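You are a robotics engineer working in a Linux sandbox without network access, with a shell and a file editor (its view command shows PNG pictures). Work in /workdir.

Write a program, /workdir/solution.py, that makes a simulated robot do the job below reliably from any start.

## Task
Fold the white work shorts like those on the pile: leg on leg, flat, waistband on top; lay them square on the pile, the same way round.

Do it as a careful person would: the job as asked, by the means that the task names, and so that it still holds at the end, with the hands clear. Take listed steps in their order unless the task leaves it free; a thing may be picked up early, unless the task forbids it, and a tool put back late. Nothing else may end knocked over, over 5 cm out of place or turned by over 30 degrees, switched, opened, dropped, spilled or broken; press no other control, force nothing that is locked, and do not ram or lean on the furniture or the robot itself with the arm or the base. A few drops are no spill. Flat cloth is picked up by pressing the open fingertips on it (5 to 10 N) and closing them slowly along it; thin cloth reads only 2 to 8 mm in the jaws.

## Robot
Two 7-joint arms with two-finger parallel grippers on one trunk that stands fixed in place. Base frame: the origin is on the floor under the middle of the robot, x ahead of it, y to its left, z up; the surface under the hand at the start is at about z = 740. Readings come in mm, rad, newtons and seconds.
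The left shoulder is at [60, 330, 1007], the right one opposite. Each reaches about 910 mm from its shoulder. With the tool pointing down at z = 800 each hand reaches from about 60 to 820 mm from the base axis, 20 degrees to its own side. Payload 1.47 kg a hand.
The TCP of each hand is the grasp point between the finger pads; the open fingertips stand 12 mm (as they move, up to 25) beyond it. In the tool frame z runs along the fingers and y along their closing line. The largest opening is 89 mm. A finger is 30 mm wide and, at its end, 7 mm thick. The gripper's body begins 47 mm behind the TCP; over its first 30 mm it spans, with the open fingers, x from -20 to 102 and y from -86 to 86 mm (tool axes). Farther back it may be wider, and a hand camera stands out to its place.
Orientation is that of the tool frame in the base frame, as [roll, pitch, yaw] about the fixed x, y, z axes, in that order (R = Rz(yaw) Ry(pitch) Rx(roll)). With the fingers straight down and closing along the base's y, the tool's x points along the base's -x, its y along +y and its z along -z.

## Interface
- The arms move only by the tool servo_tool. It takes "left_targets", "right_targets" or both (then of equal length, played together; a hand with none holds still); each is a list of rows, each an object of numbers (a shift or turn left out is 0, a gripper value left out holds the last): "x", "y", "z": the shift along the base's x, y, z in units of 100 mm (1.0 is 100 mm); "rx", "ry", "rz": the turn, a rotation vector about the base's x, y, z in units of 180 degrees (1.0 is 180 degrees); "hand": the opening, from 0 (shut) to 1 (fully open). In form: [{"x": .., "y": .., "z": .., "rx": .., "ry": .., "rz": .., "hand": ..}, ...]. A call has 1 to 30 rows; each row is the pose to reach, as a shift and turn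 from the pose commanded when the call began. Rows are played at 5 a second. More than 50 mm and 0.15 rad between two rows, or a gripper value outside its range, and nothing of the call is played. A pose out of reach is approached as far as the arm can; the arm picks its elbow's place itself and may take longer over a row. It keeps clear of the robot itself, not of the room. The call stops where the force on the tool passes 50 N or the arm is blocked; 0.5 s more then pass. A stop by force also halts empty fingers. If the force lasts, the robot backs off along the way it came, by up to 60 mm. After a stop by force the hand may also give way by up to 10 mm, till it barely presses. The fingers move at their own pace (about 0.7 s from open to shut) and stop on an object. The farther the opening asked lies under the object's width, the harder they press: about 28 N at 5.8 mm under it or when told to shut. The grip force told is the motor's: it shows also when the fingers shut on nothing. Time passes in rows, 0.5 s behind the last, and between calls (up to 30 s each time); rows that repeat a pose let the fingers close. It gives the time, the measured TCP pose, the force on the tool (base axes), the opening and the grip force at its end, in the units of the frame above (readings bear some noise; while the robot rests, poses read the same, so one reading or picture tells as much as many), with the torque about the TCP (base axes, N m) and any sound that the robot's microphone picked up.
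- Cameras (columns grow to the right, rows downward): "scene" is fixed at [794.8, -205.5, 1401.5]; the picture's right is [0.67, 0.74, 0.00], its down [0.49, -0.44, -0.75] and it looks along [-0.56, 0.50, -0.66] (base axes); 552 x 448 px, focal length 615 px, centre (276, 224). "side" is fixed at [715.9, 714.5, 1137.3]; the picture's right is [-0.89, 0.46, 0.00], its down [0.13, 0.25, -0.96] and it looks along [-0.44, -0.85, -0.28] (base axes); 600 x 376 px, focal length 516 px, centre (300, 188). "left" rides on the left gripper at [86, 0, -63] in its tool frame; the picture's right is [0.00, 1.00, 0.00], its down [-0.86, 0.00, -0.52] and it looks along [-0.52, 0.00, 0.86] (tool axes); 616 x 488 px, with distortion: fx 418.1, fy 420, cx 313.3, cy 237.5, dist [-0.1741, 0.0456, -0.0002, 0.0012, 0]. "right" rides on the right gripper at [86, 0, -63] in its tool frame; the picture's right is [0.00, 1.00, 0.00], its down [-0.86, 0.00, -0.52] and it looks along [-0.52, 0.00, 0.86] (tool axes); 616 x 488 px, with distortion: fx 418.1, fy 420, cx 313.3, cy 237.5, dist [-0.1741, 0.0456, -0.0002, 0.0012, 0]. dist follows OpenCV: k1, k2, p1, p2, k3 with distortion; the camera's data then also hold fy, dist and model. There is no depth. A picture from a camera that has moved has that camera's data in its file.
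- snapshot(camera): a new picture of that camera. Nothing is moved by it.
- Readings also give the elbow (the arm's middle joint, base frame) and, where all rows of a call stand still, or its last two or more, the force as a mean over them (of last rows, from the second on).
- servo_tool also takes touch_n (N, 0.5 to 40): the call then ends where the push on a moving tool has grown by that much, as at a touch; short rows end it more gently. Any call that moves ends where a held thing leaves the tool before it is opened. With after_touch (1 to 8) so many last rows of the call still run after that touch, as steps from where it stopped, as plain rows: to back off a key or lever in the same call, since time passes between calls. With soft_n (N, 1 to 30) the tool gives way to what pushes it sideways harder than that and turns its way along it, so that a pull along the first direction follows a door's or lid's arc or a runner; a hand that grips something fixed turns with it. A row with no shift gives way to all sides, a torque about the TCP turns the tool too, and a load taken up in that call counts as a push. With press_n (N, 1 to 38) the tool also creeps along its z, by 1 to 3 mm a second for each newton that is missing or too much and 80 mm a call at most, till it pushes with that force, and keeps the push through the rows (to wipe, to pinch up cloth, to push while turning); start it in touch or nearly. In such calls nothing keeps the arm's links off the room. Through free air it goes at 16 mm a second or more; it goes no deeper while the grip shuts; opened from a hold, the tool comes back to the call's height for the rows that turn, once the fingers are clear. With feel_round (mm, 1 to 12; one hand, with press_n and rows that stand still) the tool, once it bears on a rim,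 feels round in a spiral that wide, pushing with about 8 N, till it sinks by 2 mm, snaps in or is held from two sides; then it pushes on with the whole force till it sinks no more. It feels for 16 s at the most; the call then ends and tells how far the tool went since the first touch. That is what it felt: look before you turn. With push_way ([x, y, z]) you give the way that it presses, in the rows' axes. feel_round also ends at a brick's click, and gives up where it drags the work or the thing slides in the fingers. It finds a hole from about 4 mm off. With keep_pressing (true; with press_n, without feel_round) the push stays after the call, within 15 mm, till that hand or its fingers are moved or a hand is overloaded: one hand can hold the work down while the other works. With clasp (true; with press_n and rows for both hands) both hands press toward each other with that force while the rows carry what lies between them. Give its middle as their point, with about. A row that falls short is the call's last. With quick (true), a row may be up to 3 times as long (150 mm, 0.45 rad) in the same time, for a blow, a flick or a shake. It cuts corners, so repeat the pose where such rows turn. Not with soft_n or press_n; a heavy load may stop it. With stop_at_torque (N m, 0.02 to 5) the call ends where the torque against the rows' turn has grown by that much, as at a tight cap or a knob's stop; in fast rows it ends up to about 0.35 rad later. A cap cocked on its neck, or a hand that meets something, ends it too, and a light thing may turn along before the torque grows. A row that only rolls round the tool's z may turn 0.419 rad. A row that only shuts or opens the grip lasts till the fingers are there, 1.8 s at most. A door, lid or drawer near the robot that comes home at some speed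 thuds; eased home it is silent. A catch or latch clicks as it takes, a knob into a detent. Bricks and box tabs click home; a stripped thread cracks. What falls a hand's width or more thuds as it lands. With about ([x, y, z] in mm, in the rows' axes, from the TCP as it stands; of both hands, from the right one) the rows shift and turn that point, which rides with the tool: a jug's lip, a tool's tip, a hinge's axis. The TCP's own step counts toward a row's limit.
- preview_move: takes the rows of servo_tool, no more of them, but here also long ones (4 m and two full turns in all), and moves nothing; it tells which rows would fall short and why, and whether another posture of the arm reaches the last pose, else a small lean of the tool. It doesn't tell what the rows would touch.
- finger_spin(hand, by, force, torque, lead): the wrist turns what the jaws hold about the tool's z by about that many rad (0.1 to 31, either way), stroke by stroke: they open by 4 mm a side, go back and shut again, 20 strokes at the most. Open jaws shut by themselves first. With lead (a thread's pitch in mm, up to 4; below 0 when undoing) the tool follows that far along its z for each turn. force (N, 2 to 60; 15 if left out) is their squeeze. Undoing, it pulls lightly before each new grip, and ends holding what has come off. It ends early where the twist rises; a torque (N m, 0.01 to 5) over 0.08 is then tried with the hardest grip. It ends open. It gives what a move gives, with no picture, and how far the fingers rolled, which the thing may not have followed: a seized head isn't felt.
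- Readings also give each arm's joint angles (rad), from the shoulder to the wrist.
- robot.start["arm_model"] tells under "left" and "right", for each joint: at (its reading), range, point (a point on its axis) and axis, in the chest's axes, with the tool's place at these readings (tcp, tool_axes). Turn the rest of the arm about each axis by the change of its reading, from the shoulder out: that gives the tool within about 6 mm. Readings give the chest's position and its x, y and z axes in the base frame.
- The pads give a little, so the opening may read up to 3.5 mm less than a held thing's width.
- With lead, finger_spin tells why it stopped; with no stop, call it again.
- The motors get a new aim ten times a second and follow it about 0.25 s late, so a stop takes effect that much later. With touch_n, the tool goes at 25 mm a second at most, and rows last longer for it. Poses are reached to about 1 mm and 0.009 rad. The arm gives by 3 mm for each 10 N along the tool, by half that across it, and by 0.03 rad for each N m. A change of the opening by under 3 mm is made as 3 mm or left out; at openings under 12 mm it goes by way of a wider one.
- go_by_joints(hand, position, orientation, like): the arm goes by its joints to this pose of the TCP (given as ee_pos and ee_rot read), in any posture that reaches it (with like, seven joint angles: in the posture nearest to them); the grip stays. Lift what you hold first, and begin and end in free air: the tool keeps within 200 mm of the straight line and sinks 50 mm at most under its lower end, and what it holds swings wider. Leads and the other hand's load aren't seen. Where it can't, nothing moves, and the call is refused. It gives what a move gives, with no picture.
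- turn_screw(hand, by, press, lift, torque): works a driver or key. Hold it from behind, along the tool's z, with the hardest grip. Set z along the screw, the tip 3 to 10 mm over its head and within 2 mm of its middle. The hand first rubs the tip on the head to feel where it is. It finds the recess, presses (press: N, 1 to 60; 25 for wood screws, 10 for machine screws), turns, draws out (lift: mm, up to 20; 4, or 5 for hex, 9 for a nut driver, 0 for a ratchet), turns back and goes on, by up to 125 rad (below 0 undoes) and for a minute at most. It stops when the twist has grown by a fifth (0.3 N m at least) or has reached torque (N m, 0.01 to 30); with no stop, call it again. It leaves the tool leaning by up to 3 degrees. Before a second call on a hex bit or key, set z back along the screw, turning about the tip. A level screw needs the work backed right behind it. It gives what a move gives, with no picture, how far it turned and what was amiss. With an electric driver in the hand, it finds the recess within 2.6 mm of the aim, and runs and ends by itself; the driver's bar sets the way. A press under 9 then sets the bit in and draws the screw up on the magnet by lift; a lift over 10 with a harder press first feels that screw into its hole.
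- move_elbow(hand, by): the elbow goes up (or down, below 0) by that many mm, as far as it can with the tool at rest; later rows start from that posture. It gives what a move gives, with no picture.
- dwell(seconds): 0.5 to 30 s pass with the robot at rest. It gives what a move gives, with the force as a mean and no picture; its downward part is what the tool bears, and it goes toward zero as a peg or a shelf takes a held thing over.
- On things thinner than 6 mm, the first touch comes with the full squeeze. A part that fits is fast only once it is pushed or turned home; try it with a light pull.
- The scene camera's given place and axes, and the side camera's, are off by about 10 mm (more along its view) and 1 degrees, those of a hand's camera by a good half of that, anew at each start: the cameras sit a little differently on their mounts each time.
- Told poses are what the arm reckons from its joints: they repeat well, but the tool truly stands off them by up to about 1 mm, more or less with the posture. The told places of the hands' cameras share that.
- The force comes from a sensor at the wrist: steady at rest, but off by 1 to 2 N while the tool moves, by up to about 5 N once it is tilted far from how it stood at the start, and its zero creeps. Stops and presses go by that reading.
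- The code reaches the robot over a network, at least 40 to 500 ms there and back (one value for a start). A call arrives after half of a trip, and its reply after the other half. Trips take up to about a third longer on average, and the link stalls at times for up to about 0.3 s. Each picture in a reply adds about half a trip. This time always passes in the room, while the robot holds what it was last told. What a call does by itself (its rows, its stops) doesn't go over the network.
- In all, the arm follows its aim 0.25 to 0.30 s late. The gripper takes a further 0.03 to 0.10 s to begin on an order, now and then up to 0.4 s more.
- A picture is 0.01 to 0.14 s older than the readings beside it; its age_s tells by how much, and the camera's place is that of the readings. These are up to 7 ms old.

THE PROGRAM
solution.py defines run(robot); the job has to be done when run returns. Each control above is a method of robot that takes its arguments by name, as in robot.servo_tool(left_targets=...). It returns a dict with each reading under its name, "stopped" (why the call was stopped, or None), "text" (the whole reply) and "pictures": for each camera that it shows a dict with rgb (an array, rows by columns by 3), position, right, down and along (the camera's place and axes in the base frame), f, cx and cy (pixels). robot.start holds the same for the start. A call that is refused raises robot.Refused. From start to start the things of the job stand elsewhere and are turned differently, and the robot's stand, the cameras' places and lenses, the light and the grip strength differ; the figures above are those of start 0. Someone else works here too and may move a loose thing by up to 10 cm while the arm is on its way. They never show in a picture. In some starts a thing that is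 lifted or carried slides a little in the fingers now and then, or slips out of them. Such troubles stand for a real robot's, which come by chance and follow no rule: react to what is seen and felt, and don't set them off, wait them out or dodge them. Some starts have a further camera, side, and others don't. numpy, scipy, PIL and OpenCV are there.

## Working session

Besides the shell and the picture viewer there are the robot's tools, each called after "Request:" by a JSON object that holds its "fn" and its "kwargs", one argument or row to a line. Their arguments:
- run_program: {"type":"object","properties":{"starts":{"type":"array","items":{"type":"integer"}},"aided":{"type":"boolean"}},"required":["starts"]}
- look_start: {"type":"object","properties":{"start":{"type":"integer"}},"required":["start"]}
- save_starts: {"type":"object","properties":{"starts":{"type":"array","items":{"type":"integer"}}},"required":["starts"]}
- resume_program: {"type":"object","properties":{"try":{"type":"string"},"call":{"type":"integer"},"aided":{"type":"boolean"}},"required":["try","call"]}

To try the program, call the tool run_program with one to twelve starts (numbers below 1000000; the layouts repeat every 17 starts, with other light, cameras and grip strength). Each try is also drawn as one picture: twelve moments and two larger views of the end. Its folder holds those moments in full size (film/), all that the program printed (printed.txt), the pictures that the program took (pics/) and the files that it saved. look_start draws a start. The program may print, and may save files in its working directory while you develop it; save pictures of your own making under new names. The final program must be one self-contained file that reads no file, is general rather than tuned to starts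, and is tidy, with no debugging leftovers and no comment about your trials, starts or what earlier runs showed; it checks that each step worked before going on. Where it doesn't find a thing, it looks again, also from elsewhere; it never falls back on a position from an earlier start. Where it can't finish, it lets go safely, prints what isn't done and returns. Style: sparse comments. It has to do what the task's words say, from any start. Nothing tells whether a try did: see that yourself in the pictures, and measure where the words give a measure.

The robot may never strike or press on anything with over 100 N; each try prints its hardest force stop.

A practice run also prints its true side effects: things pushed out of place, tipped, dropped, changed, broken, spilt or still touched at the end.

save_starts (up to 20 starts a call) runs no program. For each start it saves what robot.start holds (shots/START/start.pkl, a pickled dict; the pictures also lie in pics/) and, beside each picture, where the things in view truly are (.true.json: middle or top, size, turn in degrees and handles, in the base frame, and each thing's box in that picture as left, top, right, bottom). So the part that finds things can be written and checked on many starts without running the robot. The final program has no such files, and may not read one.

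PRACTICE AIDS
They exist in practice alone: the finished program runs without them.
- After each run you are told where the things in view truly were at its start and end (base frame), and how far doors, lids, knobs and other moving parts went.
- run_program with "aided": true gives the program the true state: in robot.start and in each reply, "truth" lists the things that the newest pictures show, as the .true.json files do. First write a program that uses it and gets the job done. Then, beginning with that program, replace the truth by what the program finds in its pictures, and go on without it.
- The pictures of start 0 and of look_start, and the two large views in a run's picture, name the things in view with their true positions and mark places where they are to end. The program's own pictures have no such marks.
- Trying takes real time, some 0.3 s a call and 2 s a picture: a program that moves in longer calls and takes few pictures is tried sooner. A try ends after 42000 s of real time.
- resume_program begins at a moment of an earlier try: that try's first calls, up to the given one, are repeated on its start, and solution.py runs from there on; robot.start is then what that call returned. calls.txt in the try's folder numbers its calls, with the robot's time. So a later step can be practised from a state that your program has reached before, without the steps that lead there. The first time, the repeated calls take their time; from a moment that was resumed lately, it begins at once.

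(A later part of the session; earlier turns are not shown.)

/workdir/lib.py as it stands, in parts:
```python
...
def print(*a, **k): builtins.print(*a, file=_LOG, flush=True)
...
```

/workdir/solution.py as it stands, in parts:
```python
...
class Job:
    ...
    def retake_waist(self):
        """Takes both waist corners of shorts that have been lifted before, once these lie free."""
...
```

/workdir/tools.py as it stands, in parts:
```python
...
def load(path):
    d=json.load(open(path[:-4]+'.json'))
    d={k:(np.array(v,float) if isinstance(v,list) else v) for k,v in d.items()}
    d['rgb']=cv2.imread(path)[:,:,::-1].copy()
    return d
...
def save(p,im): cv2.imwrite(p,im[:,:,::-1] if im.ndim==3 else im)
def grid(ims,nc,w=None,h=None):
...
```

Request:
{"fn": "run_program", "kwargs": {
  "starts": [238,242,246,247,249,253,254,257,258,260,285,248],
  "aided": true
}}

```text
start 238: the program ran to its end; ended at 991 s after 473 calls; force stops 0; side effects: none; picture: runs/047_start238/film.png
truly, at the start (base frame, mm): white work shorts middle [481.0, 145.0, 773.0], its own corners (two of the hem, then the upper outer ends) [[438.0, 168.0, 741.0], [410.0, 54.0, 741.0], [511.0, 9.0, 745.0], [578.0, 145.0, 743.0]], the middle of its top edge [480.0, 65.0, 741.0], 19% lying open
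truly, at the end (base frame, mm): white work shorts middle [518.0, 70.0, 745.0], its own corners (two of the hem, then the upper outer ends) [[277.0, -209.0, 744.0], [299.0, 354.0, 752.0], [751.0, 239.0, 745.0], [738.0, -127.0, 751.0]], the middle of its top edge [747.0, 66.0, 742.0], 92% lying open; press roller middle [370.0, -420.0, 772.0], turned -90.0 degrees; guide rod middle [430.0, -420.0, 772.0], turned -90.0 degrees; ribbed paste roller middle [300.0, -420.0, 772.0], turned -90.0 degrees; roll spindle middle [490.0, -427.0, 772.0], turned -90.0 degrees; roller rest middle [395.0, -420.0, 758.0], turned -90.0 degrees; paster frame middle [425.0, -670.0, 791.0], turned -90.0 degrees
dev time limit

start 242: the program ran to its end; ended at 1415 s after 731 calls; force stops 0; side effects: none; picture: runs/047_start242/film.png
truly, at the start (base frame, mm): white work shorts middle [495.0, 57.0, 773.0], its own corners (two of the hem, then the upper outer ends) [[448.0, 65.0, 741.0], [458.0, -52.0, 741.0], [568.0, -62.0, 745.0], [587.0, 88.0, 743.0]], the middle of its top edge [520.0, -19.0, 741.0], 19% lying open; folded white work shorts middle [447.0, 506.0, 764.0], turned -74.0 degrees; folded white work shorts middle [438.0, 514.0, 748.0], turned -76.0 degrees
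truly, at the end (base frame, mm): white work shorts middle [497.0, -15.0, 744.0], its own corners (two of the hem, then the upper outer ends) [[291.0, 294.0, 755.0], [303.0, -280.0, 741.0], [728.0, -202.0, 753.0], [723.0, 160.0, 758.0]], the middle of its top edge [729.0, -16.0, 742.0], 92% lying open; press roller middle [370.0, -520.0, 772.0], turned -90.0 degrees; guide rod middle [430.0, -520.0, 772.0], turned -90.0 degrees; ribbed paste roller middle [300.0, -520.0, 772.0], turned -90.0 degrees; roller rest middle [395.0, -520.0, 758.0], turned -90.0 degrees; roll spindle middle [490.0, -527.0, 772.0], turned -90.0 degrees
dev time limit

start 246: the program ran to its end; ended at 1038 s after 527 calls; force stops 0; side effects: none; picture: runs/047_start246/film.png
truly, at the start (base frame, mm): white work shorts middle [477.0, 183.0, 773.0], its own corners (two of the hem, then the upper outer ends) [[437.0, 211.0, 741.0], [396.0, 101.0, 741.0], [490.0, 44.0, 745.0], [573.0, 171.0, 743.0]], the middle of its top edge [466.0, 104.0, 741.0], 19% lying open; guide rod middle [430.0, -320.0, 772.0], turned -90.0 degrees; roller rest middle [395.0, -320.0, 758.0], turned -90.0 degrees; roll spindle middle [490.0, -327.0, 772.0], turned -90.0 degrees; folded white work shorts middle [508.0, 662.0, 764.0], turned -70.0 degrees
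truly, at the end (base frame, mm): white work shorts middle [505.0, 172.0, 744.0], its own corners (two of the hem, then the upper outer ends) [[274.0, -112.0, 755.0], [275.0, 457.0, 751.0], [734.0, 356.0, 744.0], [736.0, -20.0, 753.0]], the middle of its top edge [734.0, 171.0, 742.0], 92% lying open; press roller middle [370.0, -320.0, 772.0], turned -90.0 degrees; guide rod middle [430.0, -320.0, 772.0], turned -90.0 degrees; roll spindle middle [490.0, -327.0, 772.0], turned -90.0 degrees; ribbed paste roller middle [300.0, -320.0, 772.0], turned -90.0 degrees; paster frame middle [425.0, -570.0, 791.0], turned -90.0 degrees; roller rest middle [395.0, -320.0, 758.0], turned -90.0 degrees
dev time limit

start 247: the program ran to its end; ended at 921 s after 496 calls; force stops 0; side effects: none; picture: runs/047_start247/film.png
truly, at the start (base frame, mm): white work shorts middle [404.0, 52.0, 773.0], its own corners (two of the hem, then the upper outer ends) [[364.0, 80.0, 741.0], [322.0, -30.0, 741.0], [416.0, -87.0, 745.0], [500.0, 39.0, 743.0]], the middle of its top edge [393.0, -27.0, 741.0], 19% lying open; guide rod middle [430.0, -520.0, 772.0], turned -90.0 degrees; press roller middle [370.0, -520.0, 772.0], turned -90.0 degrees; roller rest middle [395.0, -520.0, 758.0], turned -90.0 degrees; folded white work shorts middle [468.0, 496.0, 764.0], turned -69.0 degrees; ribbed paste roller middle [300.0, -520.0, 772.0], turned -90.0 degrees; folded white work shorts middle [455.0, 506.0, 748.0], turned -72.0 degrees
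truly, at the end (base frame, mm): white work shorts middle [484.0, 18.0, 745.0], its own corners (two of the hem, then the upper outer ends) [[279.0, 311.0, 771.0], [250.0, -264.0, 742.0], [709.0, -161.0, 758.0], [715.0, 194.0, 760.0]], the middle of its top edge [716.0, 16.0, 742.0], 93% lying open; press roller middle [370.0, -520.0, 772.0], turned -90.0 degrees; guide rod middle [430.0, -520.0, 772.0], turned -90.0 degrees; ribbed paste roller middle [300.0, -520.0, 772.0], turned -90.0 degrees; roller rest middle [395.0, -520.0, 758.0], turned -90.0 degrees; roll spindle middle [490.0, -527.0, 772.0], turned -90.0 degrees
dev time limit

start 249: the program ran to its end; ended at 1036 s after 494 calls; force stops 0; side effects: none; picture: runs/047_start249/film.png
truly, at the start (base frame, mm): white work shorts middle [568.0, -192.0, 773.0], its own corners (two of the hem, then the upper outer ends) [[520.0, -183.0, 741.0], [528.0, -300.0, 741.0], [637.0, -312.0, 745.0], [660.0, -163.0, 743.0]], the middle of its top edge [591.0, -268.0, 741.0], 19% lying open
truly, at the end (base frame, mm): white work shorts middle [561.0, -152.0, 745.0], its own corners (two of the hem, then the upper outer ends) [[344.0, 144.0, 758.0], [364.0, -437.0, 742.0], [791.0, -333.0, 755.0], [791.0, 21.0, 767.0]], the middle of its top edge [791.0, -151.0, 742.0], 91% lying open
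dev time limit

start 253: the program ran to its end; ended at 638 s after 317 calls; force stops 0; side effects: none; picture: runs/047_start253/film.png
truly, at the start (base frame, mm): white work shorts middle [540.0, 253.0, 773.0], its own corners (two of the hem, then the upper outer ends) [[492.0, 245.0, 741.0], [541.0, 138.0, 741.0], [648.0, 166.0, 745.0], [616.0, 313.0, 743.0]], the middle of its top edge [589.0, 190.0, 741.0], 19% lying open
truly, at the end (base frame, mm): white work shorts middle [516.0, 168.0, 745.0], its own corners (two of the hem, then the upper outer ends) [[303.0, 454.0, 754.0], [298.0, -116.0, 742.0], [745.0, -15.0, 744.0], [743.0, 350.0, 768.0]], the middle of its top edge [747.0, 173.0, 744.0], 89% lying open; ribbed paste roller middle [350.0, -320.0, 772.0], turned -90.0 degrees; press roller middle [420.0, -320.0, 772.0], turned -90.0 degrees; guide rod middle [480.0, -320.0, 772.0], turned -90.0 degrees; paster frame middle [475.0, -570.0, 791.0], turned -90.0 degrees; roll spindle middle [540.0, -327.0, 772.0], turned -90.0 degrees; roller rest middle [445.0, -320.0, 758.0], turned -90.0 degrees
dev time limit

start 254: the program ran to its end; ended at 1342 s after 655 calls; force stops 0; side effects: none; picture: runs/047_start254/film.png
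truly, at the start (base frame, mm): white work shorts middle [616.0, 178.0, 773.0], its own corners (two of the hem, then the upper outer ends) [[572.0, 199.0, 741.0], [548.0, 85.0, 741.0], [651.0, 44.0, 745.0], [713.0, 181.0, 743.0]], the middle of its top edge [618.0, 98.0, 741.0], 19% lying open; folded white work shorts middle [535.0, 703.0, 764.0], turned -73.0 degrees; folded white work shorts middle [525.0, 712.0, 748.0], turned -75.0 degrees
truly, at the end (base frame, mm): white work shorts middle [562.0, 165.0, 744.0], its own corners (two of the hem, then the upper outer ends) [[324.0, 451.0, 752.0], [337.0, -108.0, 752.0], [804.0, -17.0, 755.0], [791.0, 350.0, 749.0]], the middle of its top edge [798.0, 173.0, 743.0], 93% lying open; ribbed paste roller middle [400.0, -320.0, 772.0], turned -90.0 degrees; press roller middle [470.0, -320.0, 772.0], turned -90.0 degrees; guide rod middle [530.0, -320.0, 772.0], turned -90.0 degrees; paster frame middle [525.0, -570.0, 791.0], turned -90.0 degrees; roller rest middle [495.0, -320.0, 758.0], turned -90.0 degrees; roll spindle middle [590.0, -327.0, 772.0], turned -90.0 degrees
dev time limit

start 257: the program ran to its end; ended at 601 s after 277 calls; force stops 0; side effects: none; picture: runs/047_start257/film.png
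truly, at the start (base frame, mm): white work shorts middle [531.0, 196.0, 773.0], its own corners (two of the hem, then the upper outer ends) [[482.0, 198.0, 741.0], [507.0, 83.0, 741.0], [617.0, 87.0, 745.0], [618.0, 238.0, 743.0]], the middle of its top edge [564.0, 123.0, 741.0], 19% lying open; folded white work shorts middle [509.0, 604.0, 764.0], turned -110.0 degrees; folded white work shorts middle [514.0, 617.0, 748.0], turned -113.0 degrees
truly, at the end (base frame, mm): white work shorts middle [518.0, 57.0, 744.0], its own corners (two of the hem, then the upper outer ends) [[284.0, 333.0, 755.0], [282.0, -218.0, 754.0], [742.0, -131.0, 749.0], [745.0, 236.0, 759.0]], the middle of its top edge [748.0, 51.0, 742.0], 93% lying open; ribbed paste roller middle [350.0, -420.0, 772.0], turned -90.0 degrees; press roller middle [420.0, -420.0, 772.0], turned -90.0 degrees; guide rod middle [480.0, -420.0, 772.0], turned -90.0 degrees; roller rest middle [445.0, -420.0, 758.0], turned -90.0 degrees; roll spindle middle [540.0, -427.0, 772.0], turned -90.0 degrees
dev time limit

start 258: the program ran to its end; ended at 870 s after 415 calls; force stops 0; side effects: none; picture: runs/047_start258/film.png
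truly, at the start (base frame, mm): white work shorts middle [542.0, -174.0, 773.0], its own corners (two of the hem, then the upper outer ends) [[498.0, -155.0, 741.0], [480.0, -271.0, 741.0], [585.0, -306.0, 745.0], [639.0, -165.0, 743.0]], the middle of its top edge [549.0, -253.0, 741.0], 19% lying open; folded white work shorts middle [575.0, 303.0, 764.0], turned -99.0 degrees; folded white work shorts middle [571.0, 311.0, 748.0], turned -102.0 degrees; press roller middle [420.0, -670.0, 772.0], turned -90.0 degrees; guide rod middle [480.0, -670.0, 772.0], turned -90.0 degrees; ribbed paste roller middle [350.0, -670.0, 772.0], turned -90.0 degrees; roller rest middle [445.0, -670.0, 758.0], turned -90.0 degrees
truly, at the end (base frame, mm): white work shorts middle [523.0, -168.0, 745.0], its own corners (two of the hem, then the upper outer ends) [[299.0, 110.0, 756.0], [319.0, -440.0, 766.0], [749.0, -353.0, 751.0], [752.0, 3.0, 757.0]], the middle of its top edge [754.0, -164.0, 743.0], 90% lying open; folded white work shorts middle [575.0, 303.0, 764.0], turned -99.0 degrees
dev time limit

start 260: the program ran to its end; ended at 831 s after 401 calls; force stops 0; side effects: none; picture: runs/047_start260/film.png
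truly, at the start (base frame, mm): white work shorts middle [510.0, 4.0, 773.0], its own corners (two of the hem, then the upper outer ends) [[464.0, 20.0, 741.0], [453.0, -97.0, 741.0], [559.0, -126.0, 745.0], [606.0, 17.0, 743.0]], the middle of its top edge [520.0, -75.0, 741.0], 19% lying open; folded white work shorts middle [464.0, 398.0, 764.0], turned -92.0 degrees; folded white work shorts middle [456.0, 399.0, 748.0], turned -94.0 degrees
truly, at the end (base frame, mm): white work shorts middle [515.0, -55.0, 744.0], its own corners (two of the hem, then the upper outer ends) [[307.0, 260.0, 751.0], [281.0, -342.0, 743.0], [744.0, -240.0, 750.0], [741.0, 125.0, 759.0]], the middle of its top edge [747.0, -55.0, 743.0], 92% lying open; folded white work shorts middle [464.0, 398.0, 764.0], turned -92.0 degrees; folded white work shorts middle [456.0, 399.0, 748.0], turned -94.0 degrees
dev time limit

start 285: the program ran to its end; ended at 1381 s after 696 calls; force stops 0; side effects: none; picture: runs/047_start285/film.png
truly, at the start (base frame, mm): white work shorts middle [589.0, -6.0, 773.0], its own corners (two of the hem, then the upper outer ends) [[540.0, -3.0, 741.0], [562.0, -118.0, 741.0], [672.0, -117.0, 745.0], [677.0, 34.0, 743.0]], the middle of its top edge [621.0, -79.0, 741.0], 19% lying open
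truly, at the end (base frame, mm): white work shorts middle [621.0, -90.0, 745.0], its own corners (two of the hem, then the upper outer ends) [[389.0, 186.0, 749.0], [387.0, -375.0, 753.0], [855.0, -280.0, 758.0], [848.0, 79.0, 757.0]], the middle of its top edge [846.0, -99.0, 749.0], 91% lying open
dev time limit

start 248: the program ran to its end; ended at 658 s after 326 calls; force stops 0; side effects: none; picture: runs/047_start248/film.png
truly, at the start (base frame, mm): white work shorts middle [539.0, 162.0, 773.0], its own corners (two of the hem, then the upper outer ends) [[491.0, 152.0, 741.0], [544.0, 47.0, 741.0], [650.0, 79.0, 745.0], [612.0, 225.0, 743.0]], the middle of its top edge [590.0, 101.0, 741.0], 19% lying open; folded white work shorts middle [517.0, 493.0, 764.0], turned -111.0 degrees; folded white work shorts middle [523.0, 508.0, 748.0], turned -114.0 degrees
truly, at the end (base frame, mm): white work shorts middle [518.0, 46.0, 744.0], its own corners (two of the hem, then the upper outer ends) [[283.0, 325.0, 754.0], [281.0, -229.0, 752.0], [748.0, -136.0, 765.0], [752.0, 227.0, 759.0]], the middle of its top edge [751.0, 34.0, 743.0], 94% lying open; ribbed paste roller middle [350.0, -420.0, 772.0], turned -90.0 degrees; press roller middle [420.0, -420.0, 772.0], turned -90.0 degrees; guide rod middle [480.0, -420.0, 772.0], turned -90.0 degrees; roller rest middle [445.0, -420.0, 758.0], turned -90.0 degrees; roll spindle middle [540.0, -427.0, 772.0], turned -90.0 degrees
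dev time limit
```

```bash
cd /workdir; cp main_045.py solution.py; python3 - <<'E'
import glob,re
for r in sorted(glob.glob('runs/047_*')):
    out=[];t=0;last=None
    for l in open(r+'/log.txt'):
        m=re.search(r' t ([\d.]+) real',l)
        if m: t=float(m.group(1))
        if l.startswith('= KINK'): out.append(f'[K{l.split()[2]}]'); last=None
        elif l.startswith('= TROUBLE'):
            w=l.split(None,3); 
            if (t,w[3])!=last: out.append(f'{t:.0f}:!{w[2]}({w[3].strip()[:24]})')
            last=(t,w[3])
        elif l.startswith(('= take_second_corner','= take_first_corner','= untuck','= open_flap')): out.append(l.split()[1].replace('take_','').replace('_corner','')+(l.split()[2] if 'first' in l else ''))
        elif l.startswith('= SPREAD'): out.append(f'DONE {t}')
    s=' '.join(out).replace('!retake_waist(the waistband did not co)','o')
    print(r[9:],s,'\n')
E
```

```text
start238 first1.57 second [K0.25] first1.57 264:!take_second_corner(the second corner of the) 336:o 392:o 448:o 501:o 552:o 596:!lay_toward_robot(the cloth slipped out of) 667:o 744:o 813:!lay_flat(the shorts did not open) 870:o 922:o [K0.025] DONE 990.4 

start242 first1.57 second [K0.325] first1.57 second 292:!measure_flat(the shorts did not open) 354:!measure_flat(the shorts did not open) 415:!measure_flat(the shorts did not open) 470:o 523:o 577:o 629:o 683:o 744:o 799:o 853:o [K0.175] untuck 1041:!measure_flat(a corner of the shorts i) [K0.225] untuck 1218:!measure_flat(a corner of the shorts i) 1270:o 1325:o [K0.225] DONE 1415.0 

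start246 first1.57 second [K0.25] first1.57 251:!take_second_corner(the second corner of the) 318:o 372:o [K-0.0] first1.57 560:!take_second_corner(the second corner of the) 623:o 673:o 728:o 783:o 822:o 877:o 928:o 977:o [K0.05] DONE 1037.4 

start247 first1.58 second [K0.225] first1.58 235:!take_second_corner(the second corner of the) 297:o 346:o [K-0.025] first1.57 535:!take_second_corner(the second corner of the) 598:o 644:o [K0.225] open_flap untuck 815:!spread(the shorts did not lie f) [K0.225] DONE 921.3 

start248 first1.56 second [K0.225] first1.57 247:!take_second_corner(the second corner of the) 315:o 368:o 415:o 468:o [K-0.0] first1.57 second [K0.25] DONE 657.6 

start249 first-1.57 second [K0.175] first1.57 second 280:!lay_flat(the shorts did not open) 330:o 403:o [K-0.0] first1.57 640:!take_second_corner(the second corner of the) 723:o 791:o [K0.225] untuck 938:!spread(the shorts did not lie f) [K0.2] DONE 1035.4 

start253 first1.57 second [K0.275] first1.57 256:!take_second_corner(the second corner of the) 324:o 376:o 426:o 477:o 518:o 573:o [K0.225] DONE 637.9 

start254 first1.57 second [K0.275] first1.57 264:!take_second_corner(the second corner of the) 318:o 371:o 426:o 482:o 543:o [K-0.025] first1.57 755:!take_second_corner(the second corner of the) 838:!measure_flat(the shorts did not open) 889:o 942:o [K0.175] 1055:!spread(the shorts did not lie f) [K0.2] 1171:!measure_flat(a corner of the shorts i) 1222:o 1275:o [K0.225] DONE 1341.8 

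start257 first1.57 second [K0.2] first1.57 272:!take_second_corner(the second corner of the) 340:o 394:o [K-0.0] first1.57 second [K0.225] DONE 600.5 

start258 first-1.57 second [K0.175] first1.57 287:!take_second_corner(the second corner of the) 363:o 426:o [K-0.025] first1.57 639:!take_second_corner(the second corner of the) 714:o 778:o [K0.2] DONE 869.6 

start260 first1.57 second [K0.2] first1.57 262:!take_second_corner(the second corner of the) 329:o 381:o [K-0.025] first1.57 612:!take_second_corner(the second corner of the) 677:o 732:o [K0.25] open_flap DONE 830.7 

start285 first1.57 second [K0.25] first1.57 second 268:!lay_flat(the shorts did not open) 338:o 399:o [K-0.025] first1.57 second 607:!measure_flat(the shorts did not open) 675:!measure_flat(the shorts did not open) 760:o 819:o 878:o [K0.225] open_flap untuck 1054:!spread(the shorts did not lie f) [K0.35] open_flap 1178:!spread(the shorts did not lie f) 1237:o 1299:o [K0.25] DONE 1380.9 
```

```bash
cd /workdir; cat > /tmp/tsc.py <<'E'
import sys, glob, numpy as np, cv2, re
sys.path.insert(0,'/workdir')
import tools
ims=[]
for r in ['runs/047_start'+k for k in sys.argv[1:]]:
    F=sorted(glob.glob(r+'/pics/*_left.png')+glob.glob(r+'/pics/*_right.png'),key=lambda f:int(f.split('/')[-1].split('_')[0]))[2:]
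    snaps=[l.split()[1] for l in open(r+'/log.txt') if l.startswith('snap')]
    assert len(F)==len(snaps),(len(F),len(snaps))
    i=snaps.index('take_second_corner'); j=snaps.index('turn_over')
    sel=[i,j+1]+[n for n in range(j+2,j+6) if snaps[n]=='take_second_corner']
    sel+= [None]*(6-len(sel))
    for n in sel:
        if n is None: ims.append(np.zeros((230,330,3),np.uint8)); continue
        im=tools.load(F[n])['rgb']; im=np.clip(im*(235/np.percentile(im,99)),0,255).astype(np.uint8)
        im=cv2.resize(im[:430],(330,230),interpolation=cv2.INTER_AREA)
        cv2.putText(im,f"{r[-3:]} {snaps[n][:11]} {n}",(4,14),0,.45,(255,255,0),1); ims.append(im)
tools.save('pics/s1.png',tools.grid(ims,6,330,230))
E
python3 /tmp/tsc.py 238 242 246 247 249 258; grep -n "take_first_corner\|trail\|take_second" runs/047_start238/log.txt | cut -c1-190 | sed -n 1,40p
```

```text
55:35 take_first_corner/take go_by t 55.1 real 53 | l [581, 152, 892] [0.67, -0.0, 0.0] F0.0 w88.8 e[200, 282, 1265] q[0.3, 0.3, -0.0, 1.8, 0.0, 1.0, 1.0]
56:36 take_first_corner/take servo t 56.5 real 54 | l [582, 152, 892] [0.67, 0.0, -0.01] F0.1 w48.9 e[199, 282, 1266] q[0.3, 0.3, -0.0, 1.8, 0.0, 1.0, 1.0]
57:37 take_first_corner/take servo t 57.8 real 60 | l [581, 152, 800] [0.67, -0.0, 0.0] F0.2 w48.9 e[233, 270, 1242] q[0.3, 0.5, -0.0, 1.9, 0.0, 0.8, 1.0]
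58:38 take_first_corner/take servo t 60.4 real 100 | l [582, 152, 766] [0.67, -0.0, 0.0] F2.2 w49.1 e[248, 265, 1228] q[0.3, 0.6, -0.0, 1.9, 0.0, 0.7, 1.0]
59:39 take_first_corner/take servo t 61.7 real 120 | l [582, 152, 768] [0.67, 0.0, -0.0] F6.1 w3.2 e[247, 265, 1230] q[0.3, 0.5, -0.0, 1.9, 0.0, 0.7, 1.0]
61:= take_first_corner 1.57
62:40 take_second_corner/trail servo t 63.2 real 143 | l [581, 153, 888] [0.67, 0.0, 0.0] F0.8 w2.8 e[200, 281, 1265] q[0.3, 0.3, -0.0, 1.8, 0.0, 1.0, 1.0]
63:41 take_second_corner/trail servo t 70.1 real 224 | l [599, 156, 1056] [0.64, -0.05, -0.09] F1.5 w2.8 e[204, 298, 1266] q[0.2, 0.3, 0.1, 1.3, 0.1, 1.5, 0.9]
64:42 take_second_corner/trail servo t 72.3 real 249 | l [594, 371, 880] [0.64, -0.24, -0.43] F2.1 w2.8 e[255, 378, 1227] q[-0.2, 0.6, 0.0, 1.5, 0.4, 1.4, 0.3]
65:= trail None
66:43 take_waist/take_second_corner go_by t 75.4 real 282 | r [553, 35, 1101] [0.64, 0.29, 0.22] F0.4 w88.8 e[145, -269, 1286] q[0.6, 0.2, 0.0, 1.6, -0.0, 1.0, -0.0]
67:44 take_waist/take_second_corner servo t 77.6 real 306 | r [552, 39, 1100] [0.64, 0.29, 0.21] F0.4 w88.8 e[146, -267, 1285] q[0.6, 0.2, 0.0, 1.5, -0.0, 1.0, 0.0]
68:snap take_second_corner ('right',) {'own_corners': [[457.0, 60.0, 741.0], [277.0, -60.0, 741.0], [599.0, 48.0, 776.0], [598.0, 348.0, 855.0]], 'neck': [610.0, 195.0, 742.0], 'lies_open': 
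70:46 take_second_corner/take go_by t 81.3 real 349 | r [595, 44, 892] [-1.26, -0.0, 0.0] F0.7 w88.8 e[247, -196, 1195] q[0.6, 0.7, -0.0, 1.2, 0.0, 1.2, 1.9]
71:47 take_second_corner/take servo t 82.7 real 364 | r [597, 44, 892] [-1.26, 0.0, 0.0] F0.4 w48.9 e[248, -196, 1195] q[0.6, 0.7, -0.0, 1.2, 0.0, 1.2, 1.9]
72:48 take_second_corner/take servo t 84.0 real 378 | r [596, 44, 801] [-1.26, -0.0, -0.0] F0.3 w48.9 e[262, -185, 1170] q[0.6, 0.8, -0.0, 1.3, 0.0, 1.0, 1.9]
73:49 take_second_corner/take servo t 86.8 real 409 | r [596, 45, 766] [-1.26, -0.0, -0.01] F1.8 w48.9 e[269, -178, 1155] q[0.6, 0.9, -0.0, 1.3, 0.0, 0.9, 1.9]
74:50 take_second_corner/take servo t 88.7 real 433 | r [596, 46, 769] [-1.26, 0.01, 0.0] F6.5 w10.4 e[268, -179, 1158] q[0.6, 0.9, -0.0, 1.4, 0.0, 0.9, 1.9]
76:= take_second_corner -1.57
125:91 take_first_corner/take go_by t 175.2 real 1162 | l [301, -134, 892] [-1.57, -0.0, -0.0] F0.1 w88.8 e[132, 227, 1277] q[0.9, 0.3, 0.3, 1.9, -0.1, 0.9, -0.4]
126:92 take_first_corner/take servo t 176.6 real 1163 | l [301, -133, 893] [-1.57, 0.01, 0.0] F0.2 w48.9 e[131, 227, 1277] q[0.9, 0.3, 0.2, 1.9, -0.1, 0.9, -0.4]
127:93 take_first_corner/take servo t 178.0 real 1164 | l [301, -134, 799] [-1.57, -0.01, 0.0] F0.2 w48.9 e[158, 195, 1253] q[0.9, 0.4, 0.2, 2.0, -0.1, 0.7, -0.4]
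128:94 take_first_corner/take servo t 180.6 real 1185 | l [301, -134, 768] [-1.57, 0.0, -0.0] F2.2 w48.9 e[167, 183, 1242] q[0.9, 0.5, 0.2, 2.0, -0.2, 0.6, -0.4]
129:95 take_first_corner/take servo t 182.2 real 1210 | l [303, -134, 770] [-1.57, 0.01, 0.0] F7.2 w4.1 e[167, 182, 1242] q[0.9, 0.5, 0.2, 2.0, -0.2, 0.7, -0.4]
131:= take_first_corner 1.57
132:96 take_second_corner/trail servo t 183.8 real 1238 | l [301, -134, 888] [-1.57, -0.0, -0.0] F1.2 w4.1 e[134, 227, 1276] q[0.8, 0.3, 0.3, 2.0, -0.1, 0.9, -0.4]
133:97 take_second_corner/trail servo t 190.6 real 1343 | l [444, 101, 1152] [0.64, 0.0, -0.01] F2.0 w3.6 e[87, 313, 1303] q[0.5, -0.1, 0.1, 1.6, 0.0, 1.6, 1.2]
134:98 take_second_corner/trail servo t 194.1 real 1400 | l [593, 372, 880] [0.64, -0.24, -0.43] F1.0 w3.6 e[259, 363, 1226] q[-0.1, 0.6, -0.1, 1.5, 0.4, 1.4, 0.2]
135:= trail None
136:99 turn_over/take_second_corner go_by t 197.2 real 1451 | r [553, 36, 1101] [0.64, 0.29, 0.22] F0.2 w88.8 e[145, -268, 1286] q[0.6, 0.2, 0.0, 1.6, 0.0, 1.0, 0.0]
137:100 turn_over/take_second_corner servo t 199.3 real 1481 | r [553, 38, 1100] [0.64, 0.29, 0.21] F0.1 w88.8 e[145, -267, 1285] q[0.6, 0.2, 0.0, 1.6, -0.0, 1.0, 0.0]
138:snap take_second_corner ('right',) {'own_corners': [[341.0, -103.0, 742.0], [442.0, 168.0, 741.0], [574.0, 361.0, 853.0], [459.0, 99.0, 753.0]], 'neck': [485.0, 273.0, 748.0], 'lies_open
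140:102 turn_over/take_second_corner go_by t 202.3 real 1530 | r [370, -450, 1150] [-0.0, 0.5, -0.0] F0.3 w88.8 e[-94, -233, 1242] q[-0.6, -0.8, 0.0, 2.4, 0.3, 1.2, -0.6]
141:103 turn_over/take_second_corner servo t 203.7 real 1556 | r [371, -450, 1150] [0.0, 0.5, -0.0] F0.2 w88.8 e[-94, -234, 1243] q[-0.6, -0.8, 0.0, 2.4, 0.3, 1.2, -0.6]
142:104 take_second_corner/trail servo t 210.5 real 1671 | l [552, 101, 1122] [1.11, 0.0, -0.0] F1.6 w3.6 e[187, 298, 1274] q[0.1, 0.3, 0.5, 1.3, -0.1, 1.6, 1.6]
143:105 take_second_corner/trail servo t 213.4 real 1726 | l [592, 373, 880] [1.12, -0.24, -0.44] F0.9 w3.6 e[246, 415, 1224] q[-0.5, 0.6, 0.4, 1.5, 0.2, 1.4, 0.9]
144:= trail None
145:106 turn_over/take_second_corner go_by t 216.5 real 1781 | r [553, 36, 1102] [0.64, 0.29, 0.21] F0.2 w88.8 e[146, -268, 1285] q[0.6, 0.2, 0.0, 1.5, -0.0, 1.0, 0.0]
146:107 turn_over/take_second_corner servo t 218.7 real 1824 | r [552, 38, 1100] [0.64, 0.29, 0.21] F0.2 w88.8 e[145, -268, 1285] q[0.6, 0.2, 0.0, 1.6, -0.0, 1.0, 0.0]
147:snap take_second_corner ('right',) {'own_corners': [[324.0, -98.0, 742.0], [470.0, 195.0, 742.0], [574.0, 355.0, 855.0], [505.0, 125.0, 745.0]], 'neck': [588.0, 237.0, 756.0], 'lies_open
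```

View /workdir/pics/s1.png

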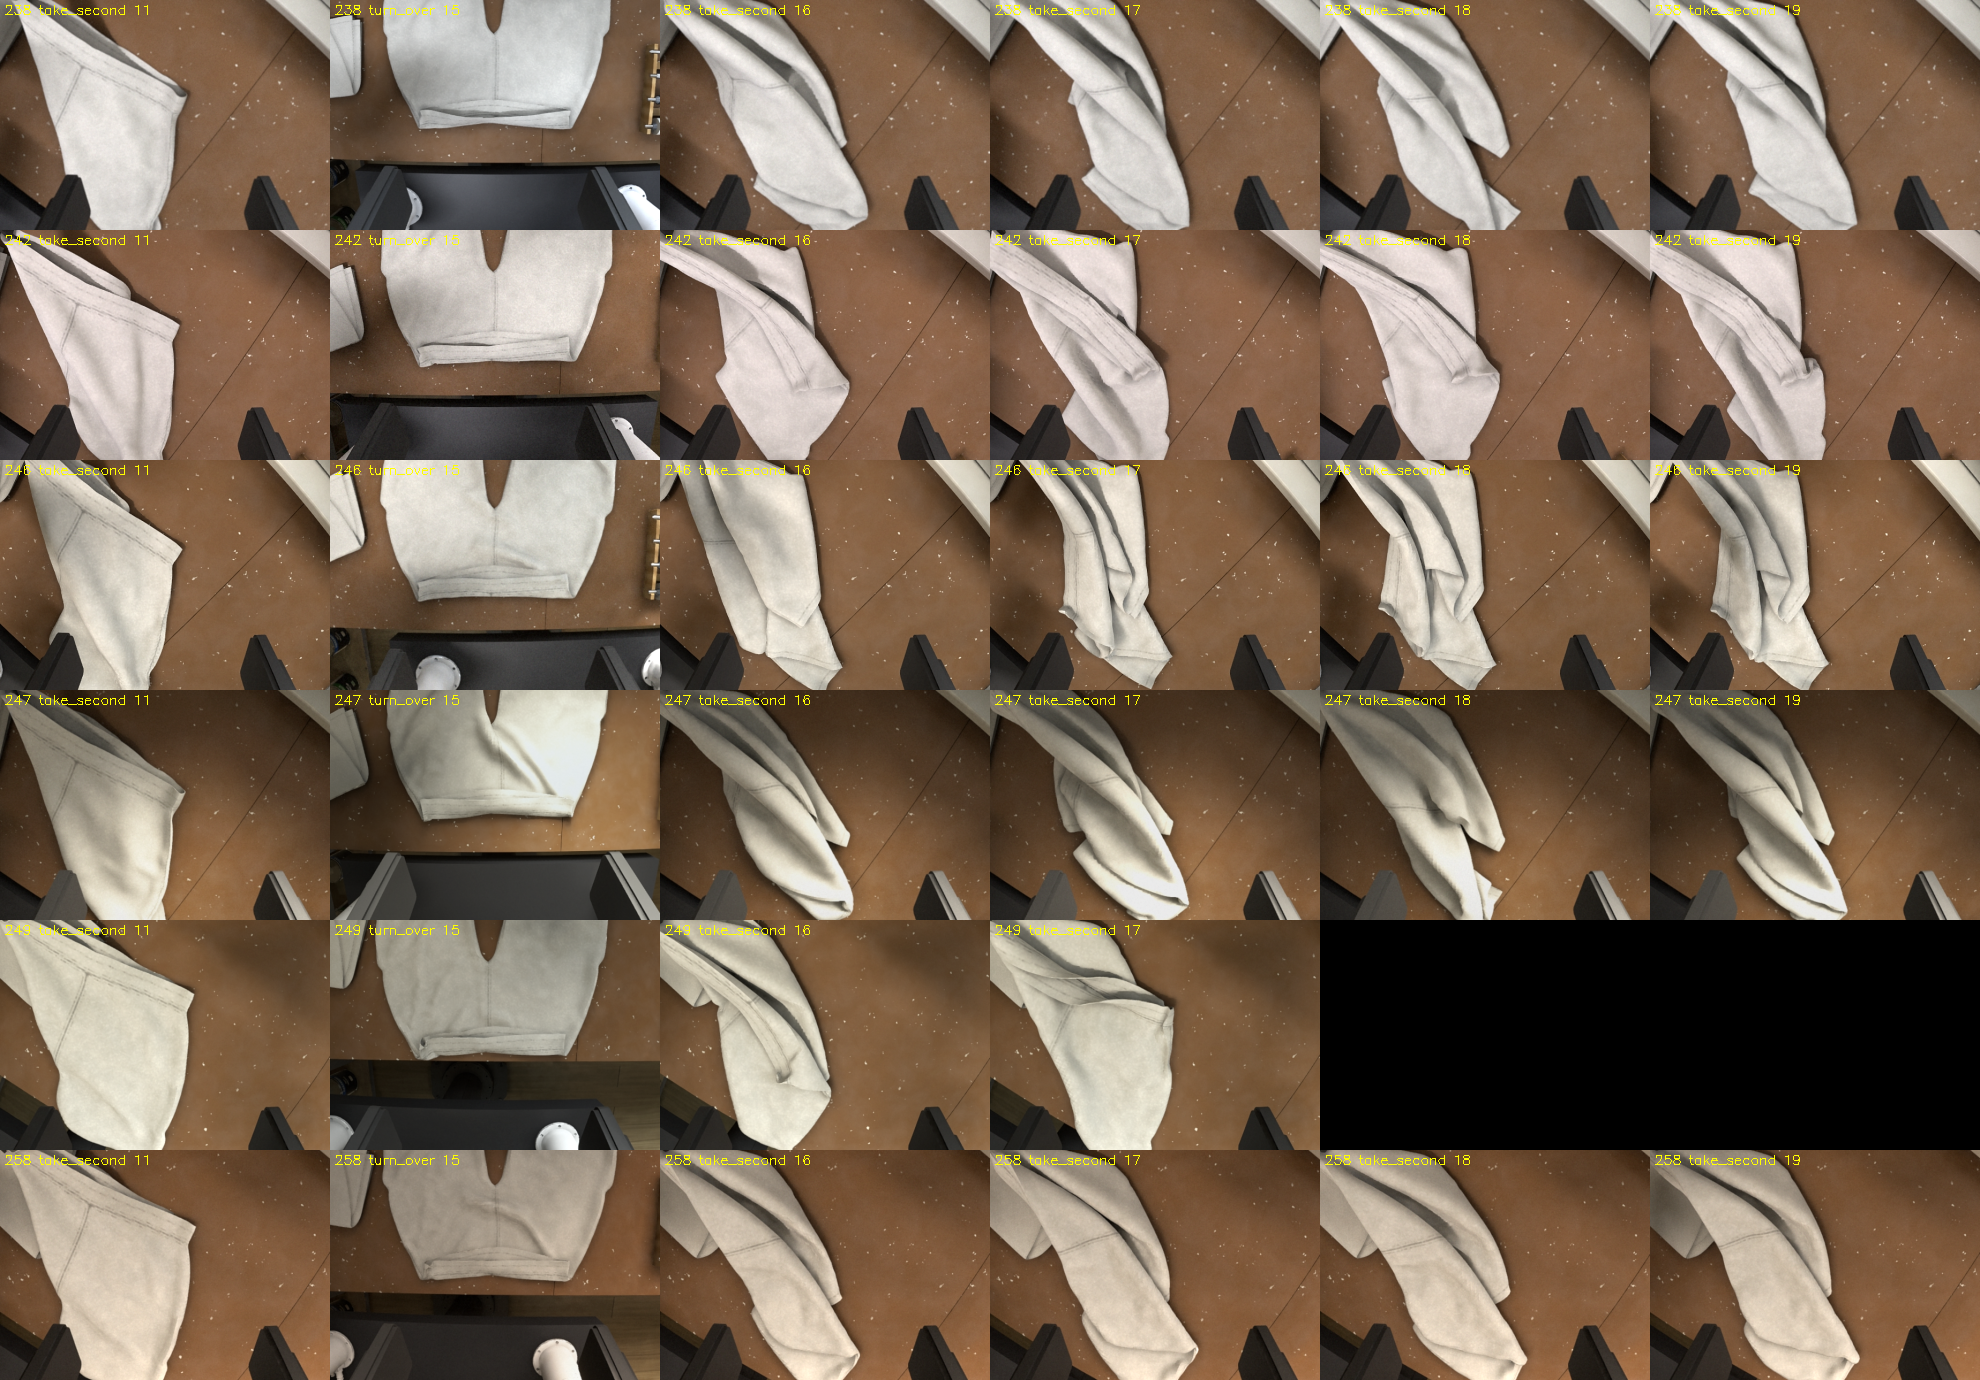

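```bash
cd /workdir; cp main.py main_047_turnover.py; cp main_045.py main.py; cp main_045.py solution.py; cmp solution.py runs/046_start288/solution.py && echo "same file as batches 045/046"; ls runs | grep -E 'start(289|293|295|296|297|298|299|300|301|302|303|304)$' || echo "none tried before"
```

```text
same file as batches 045/046
none tried before
```

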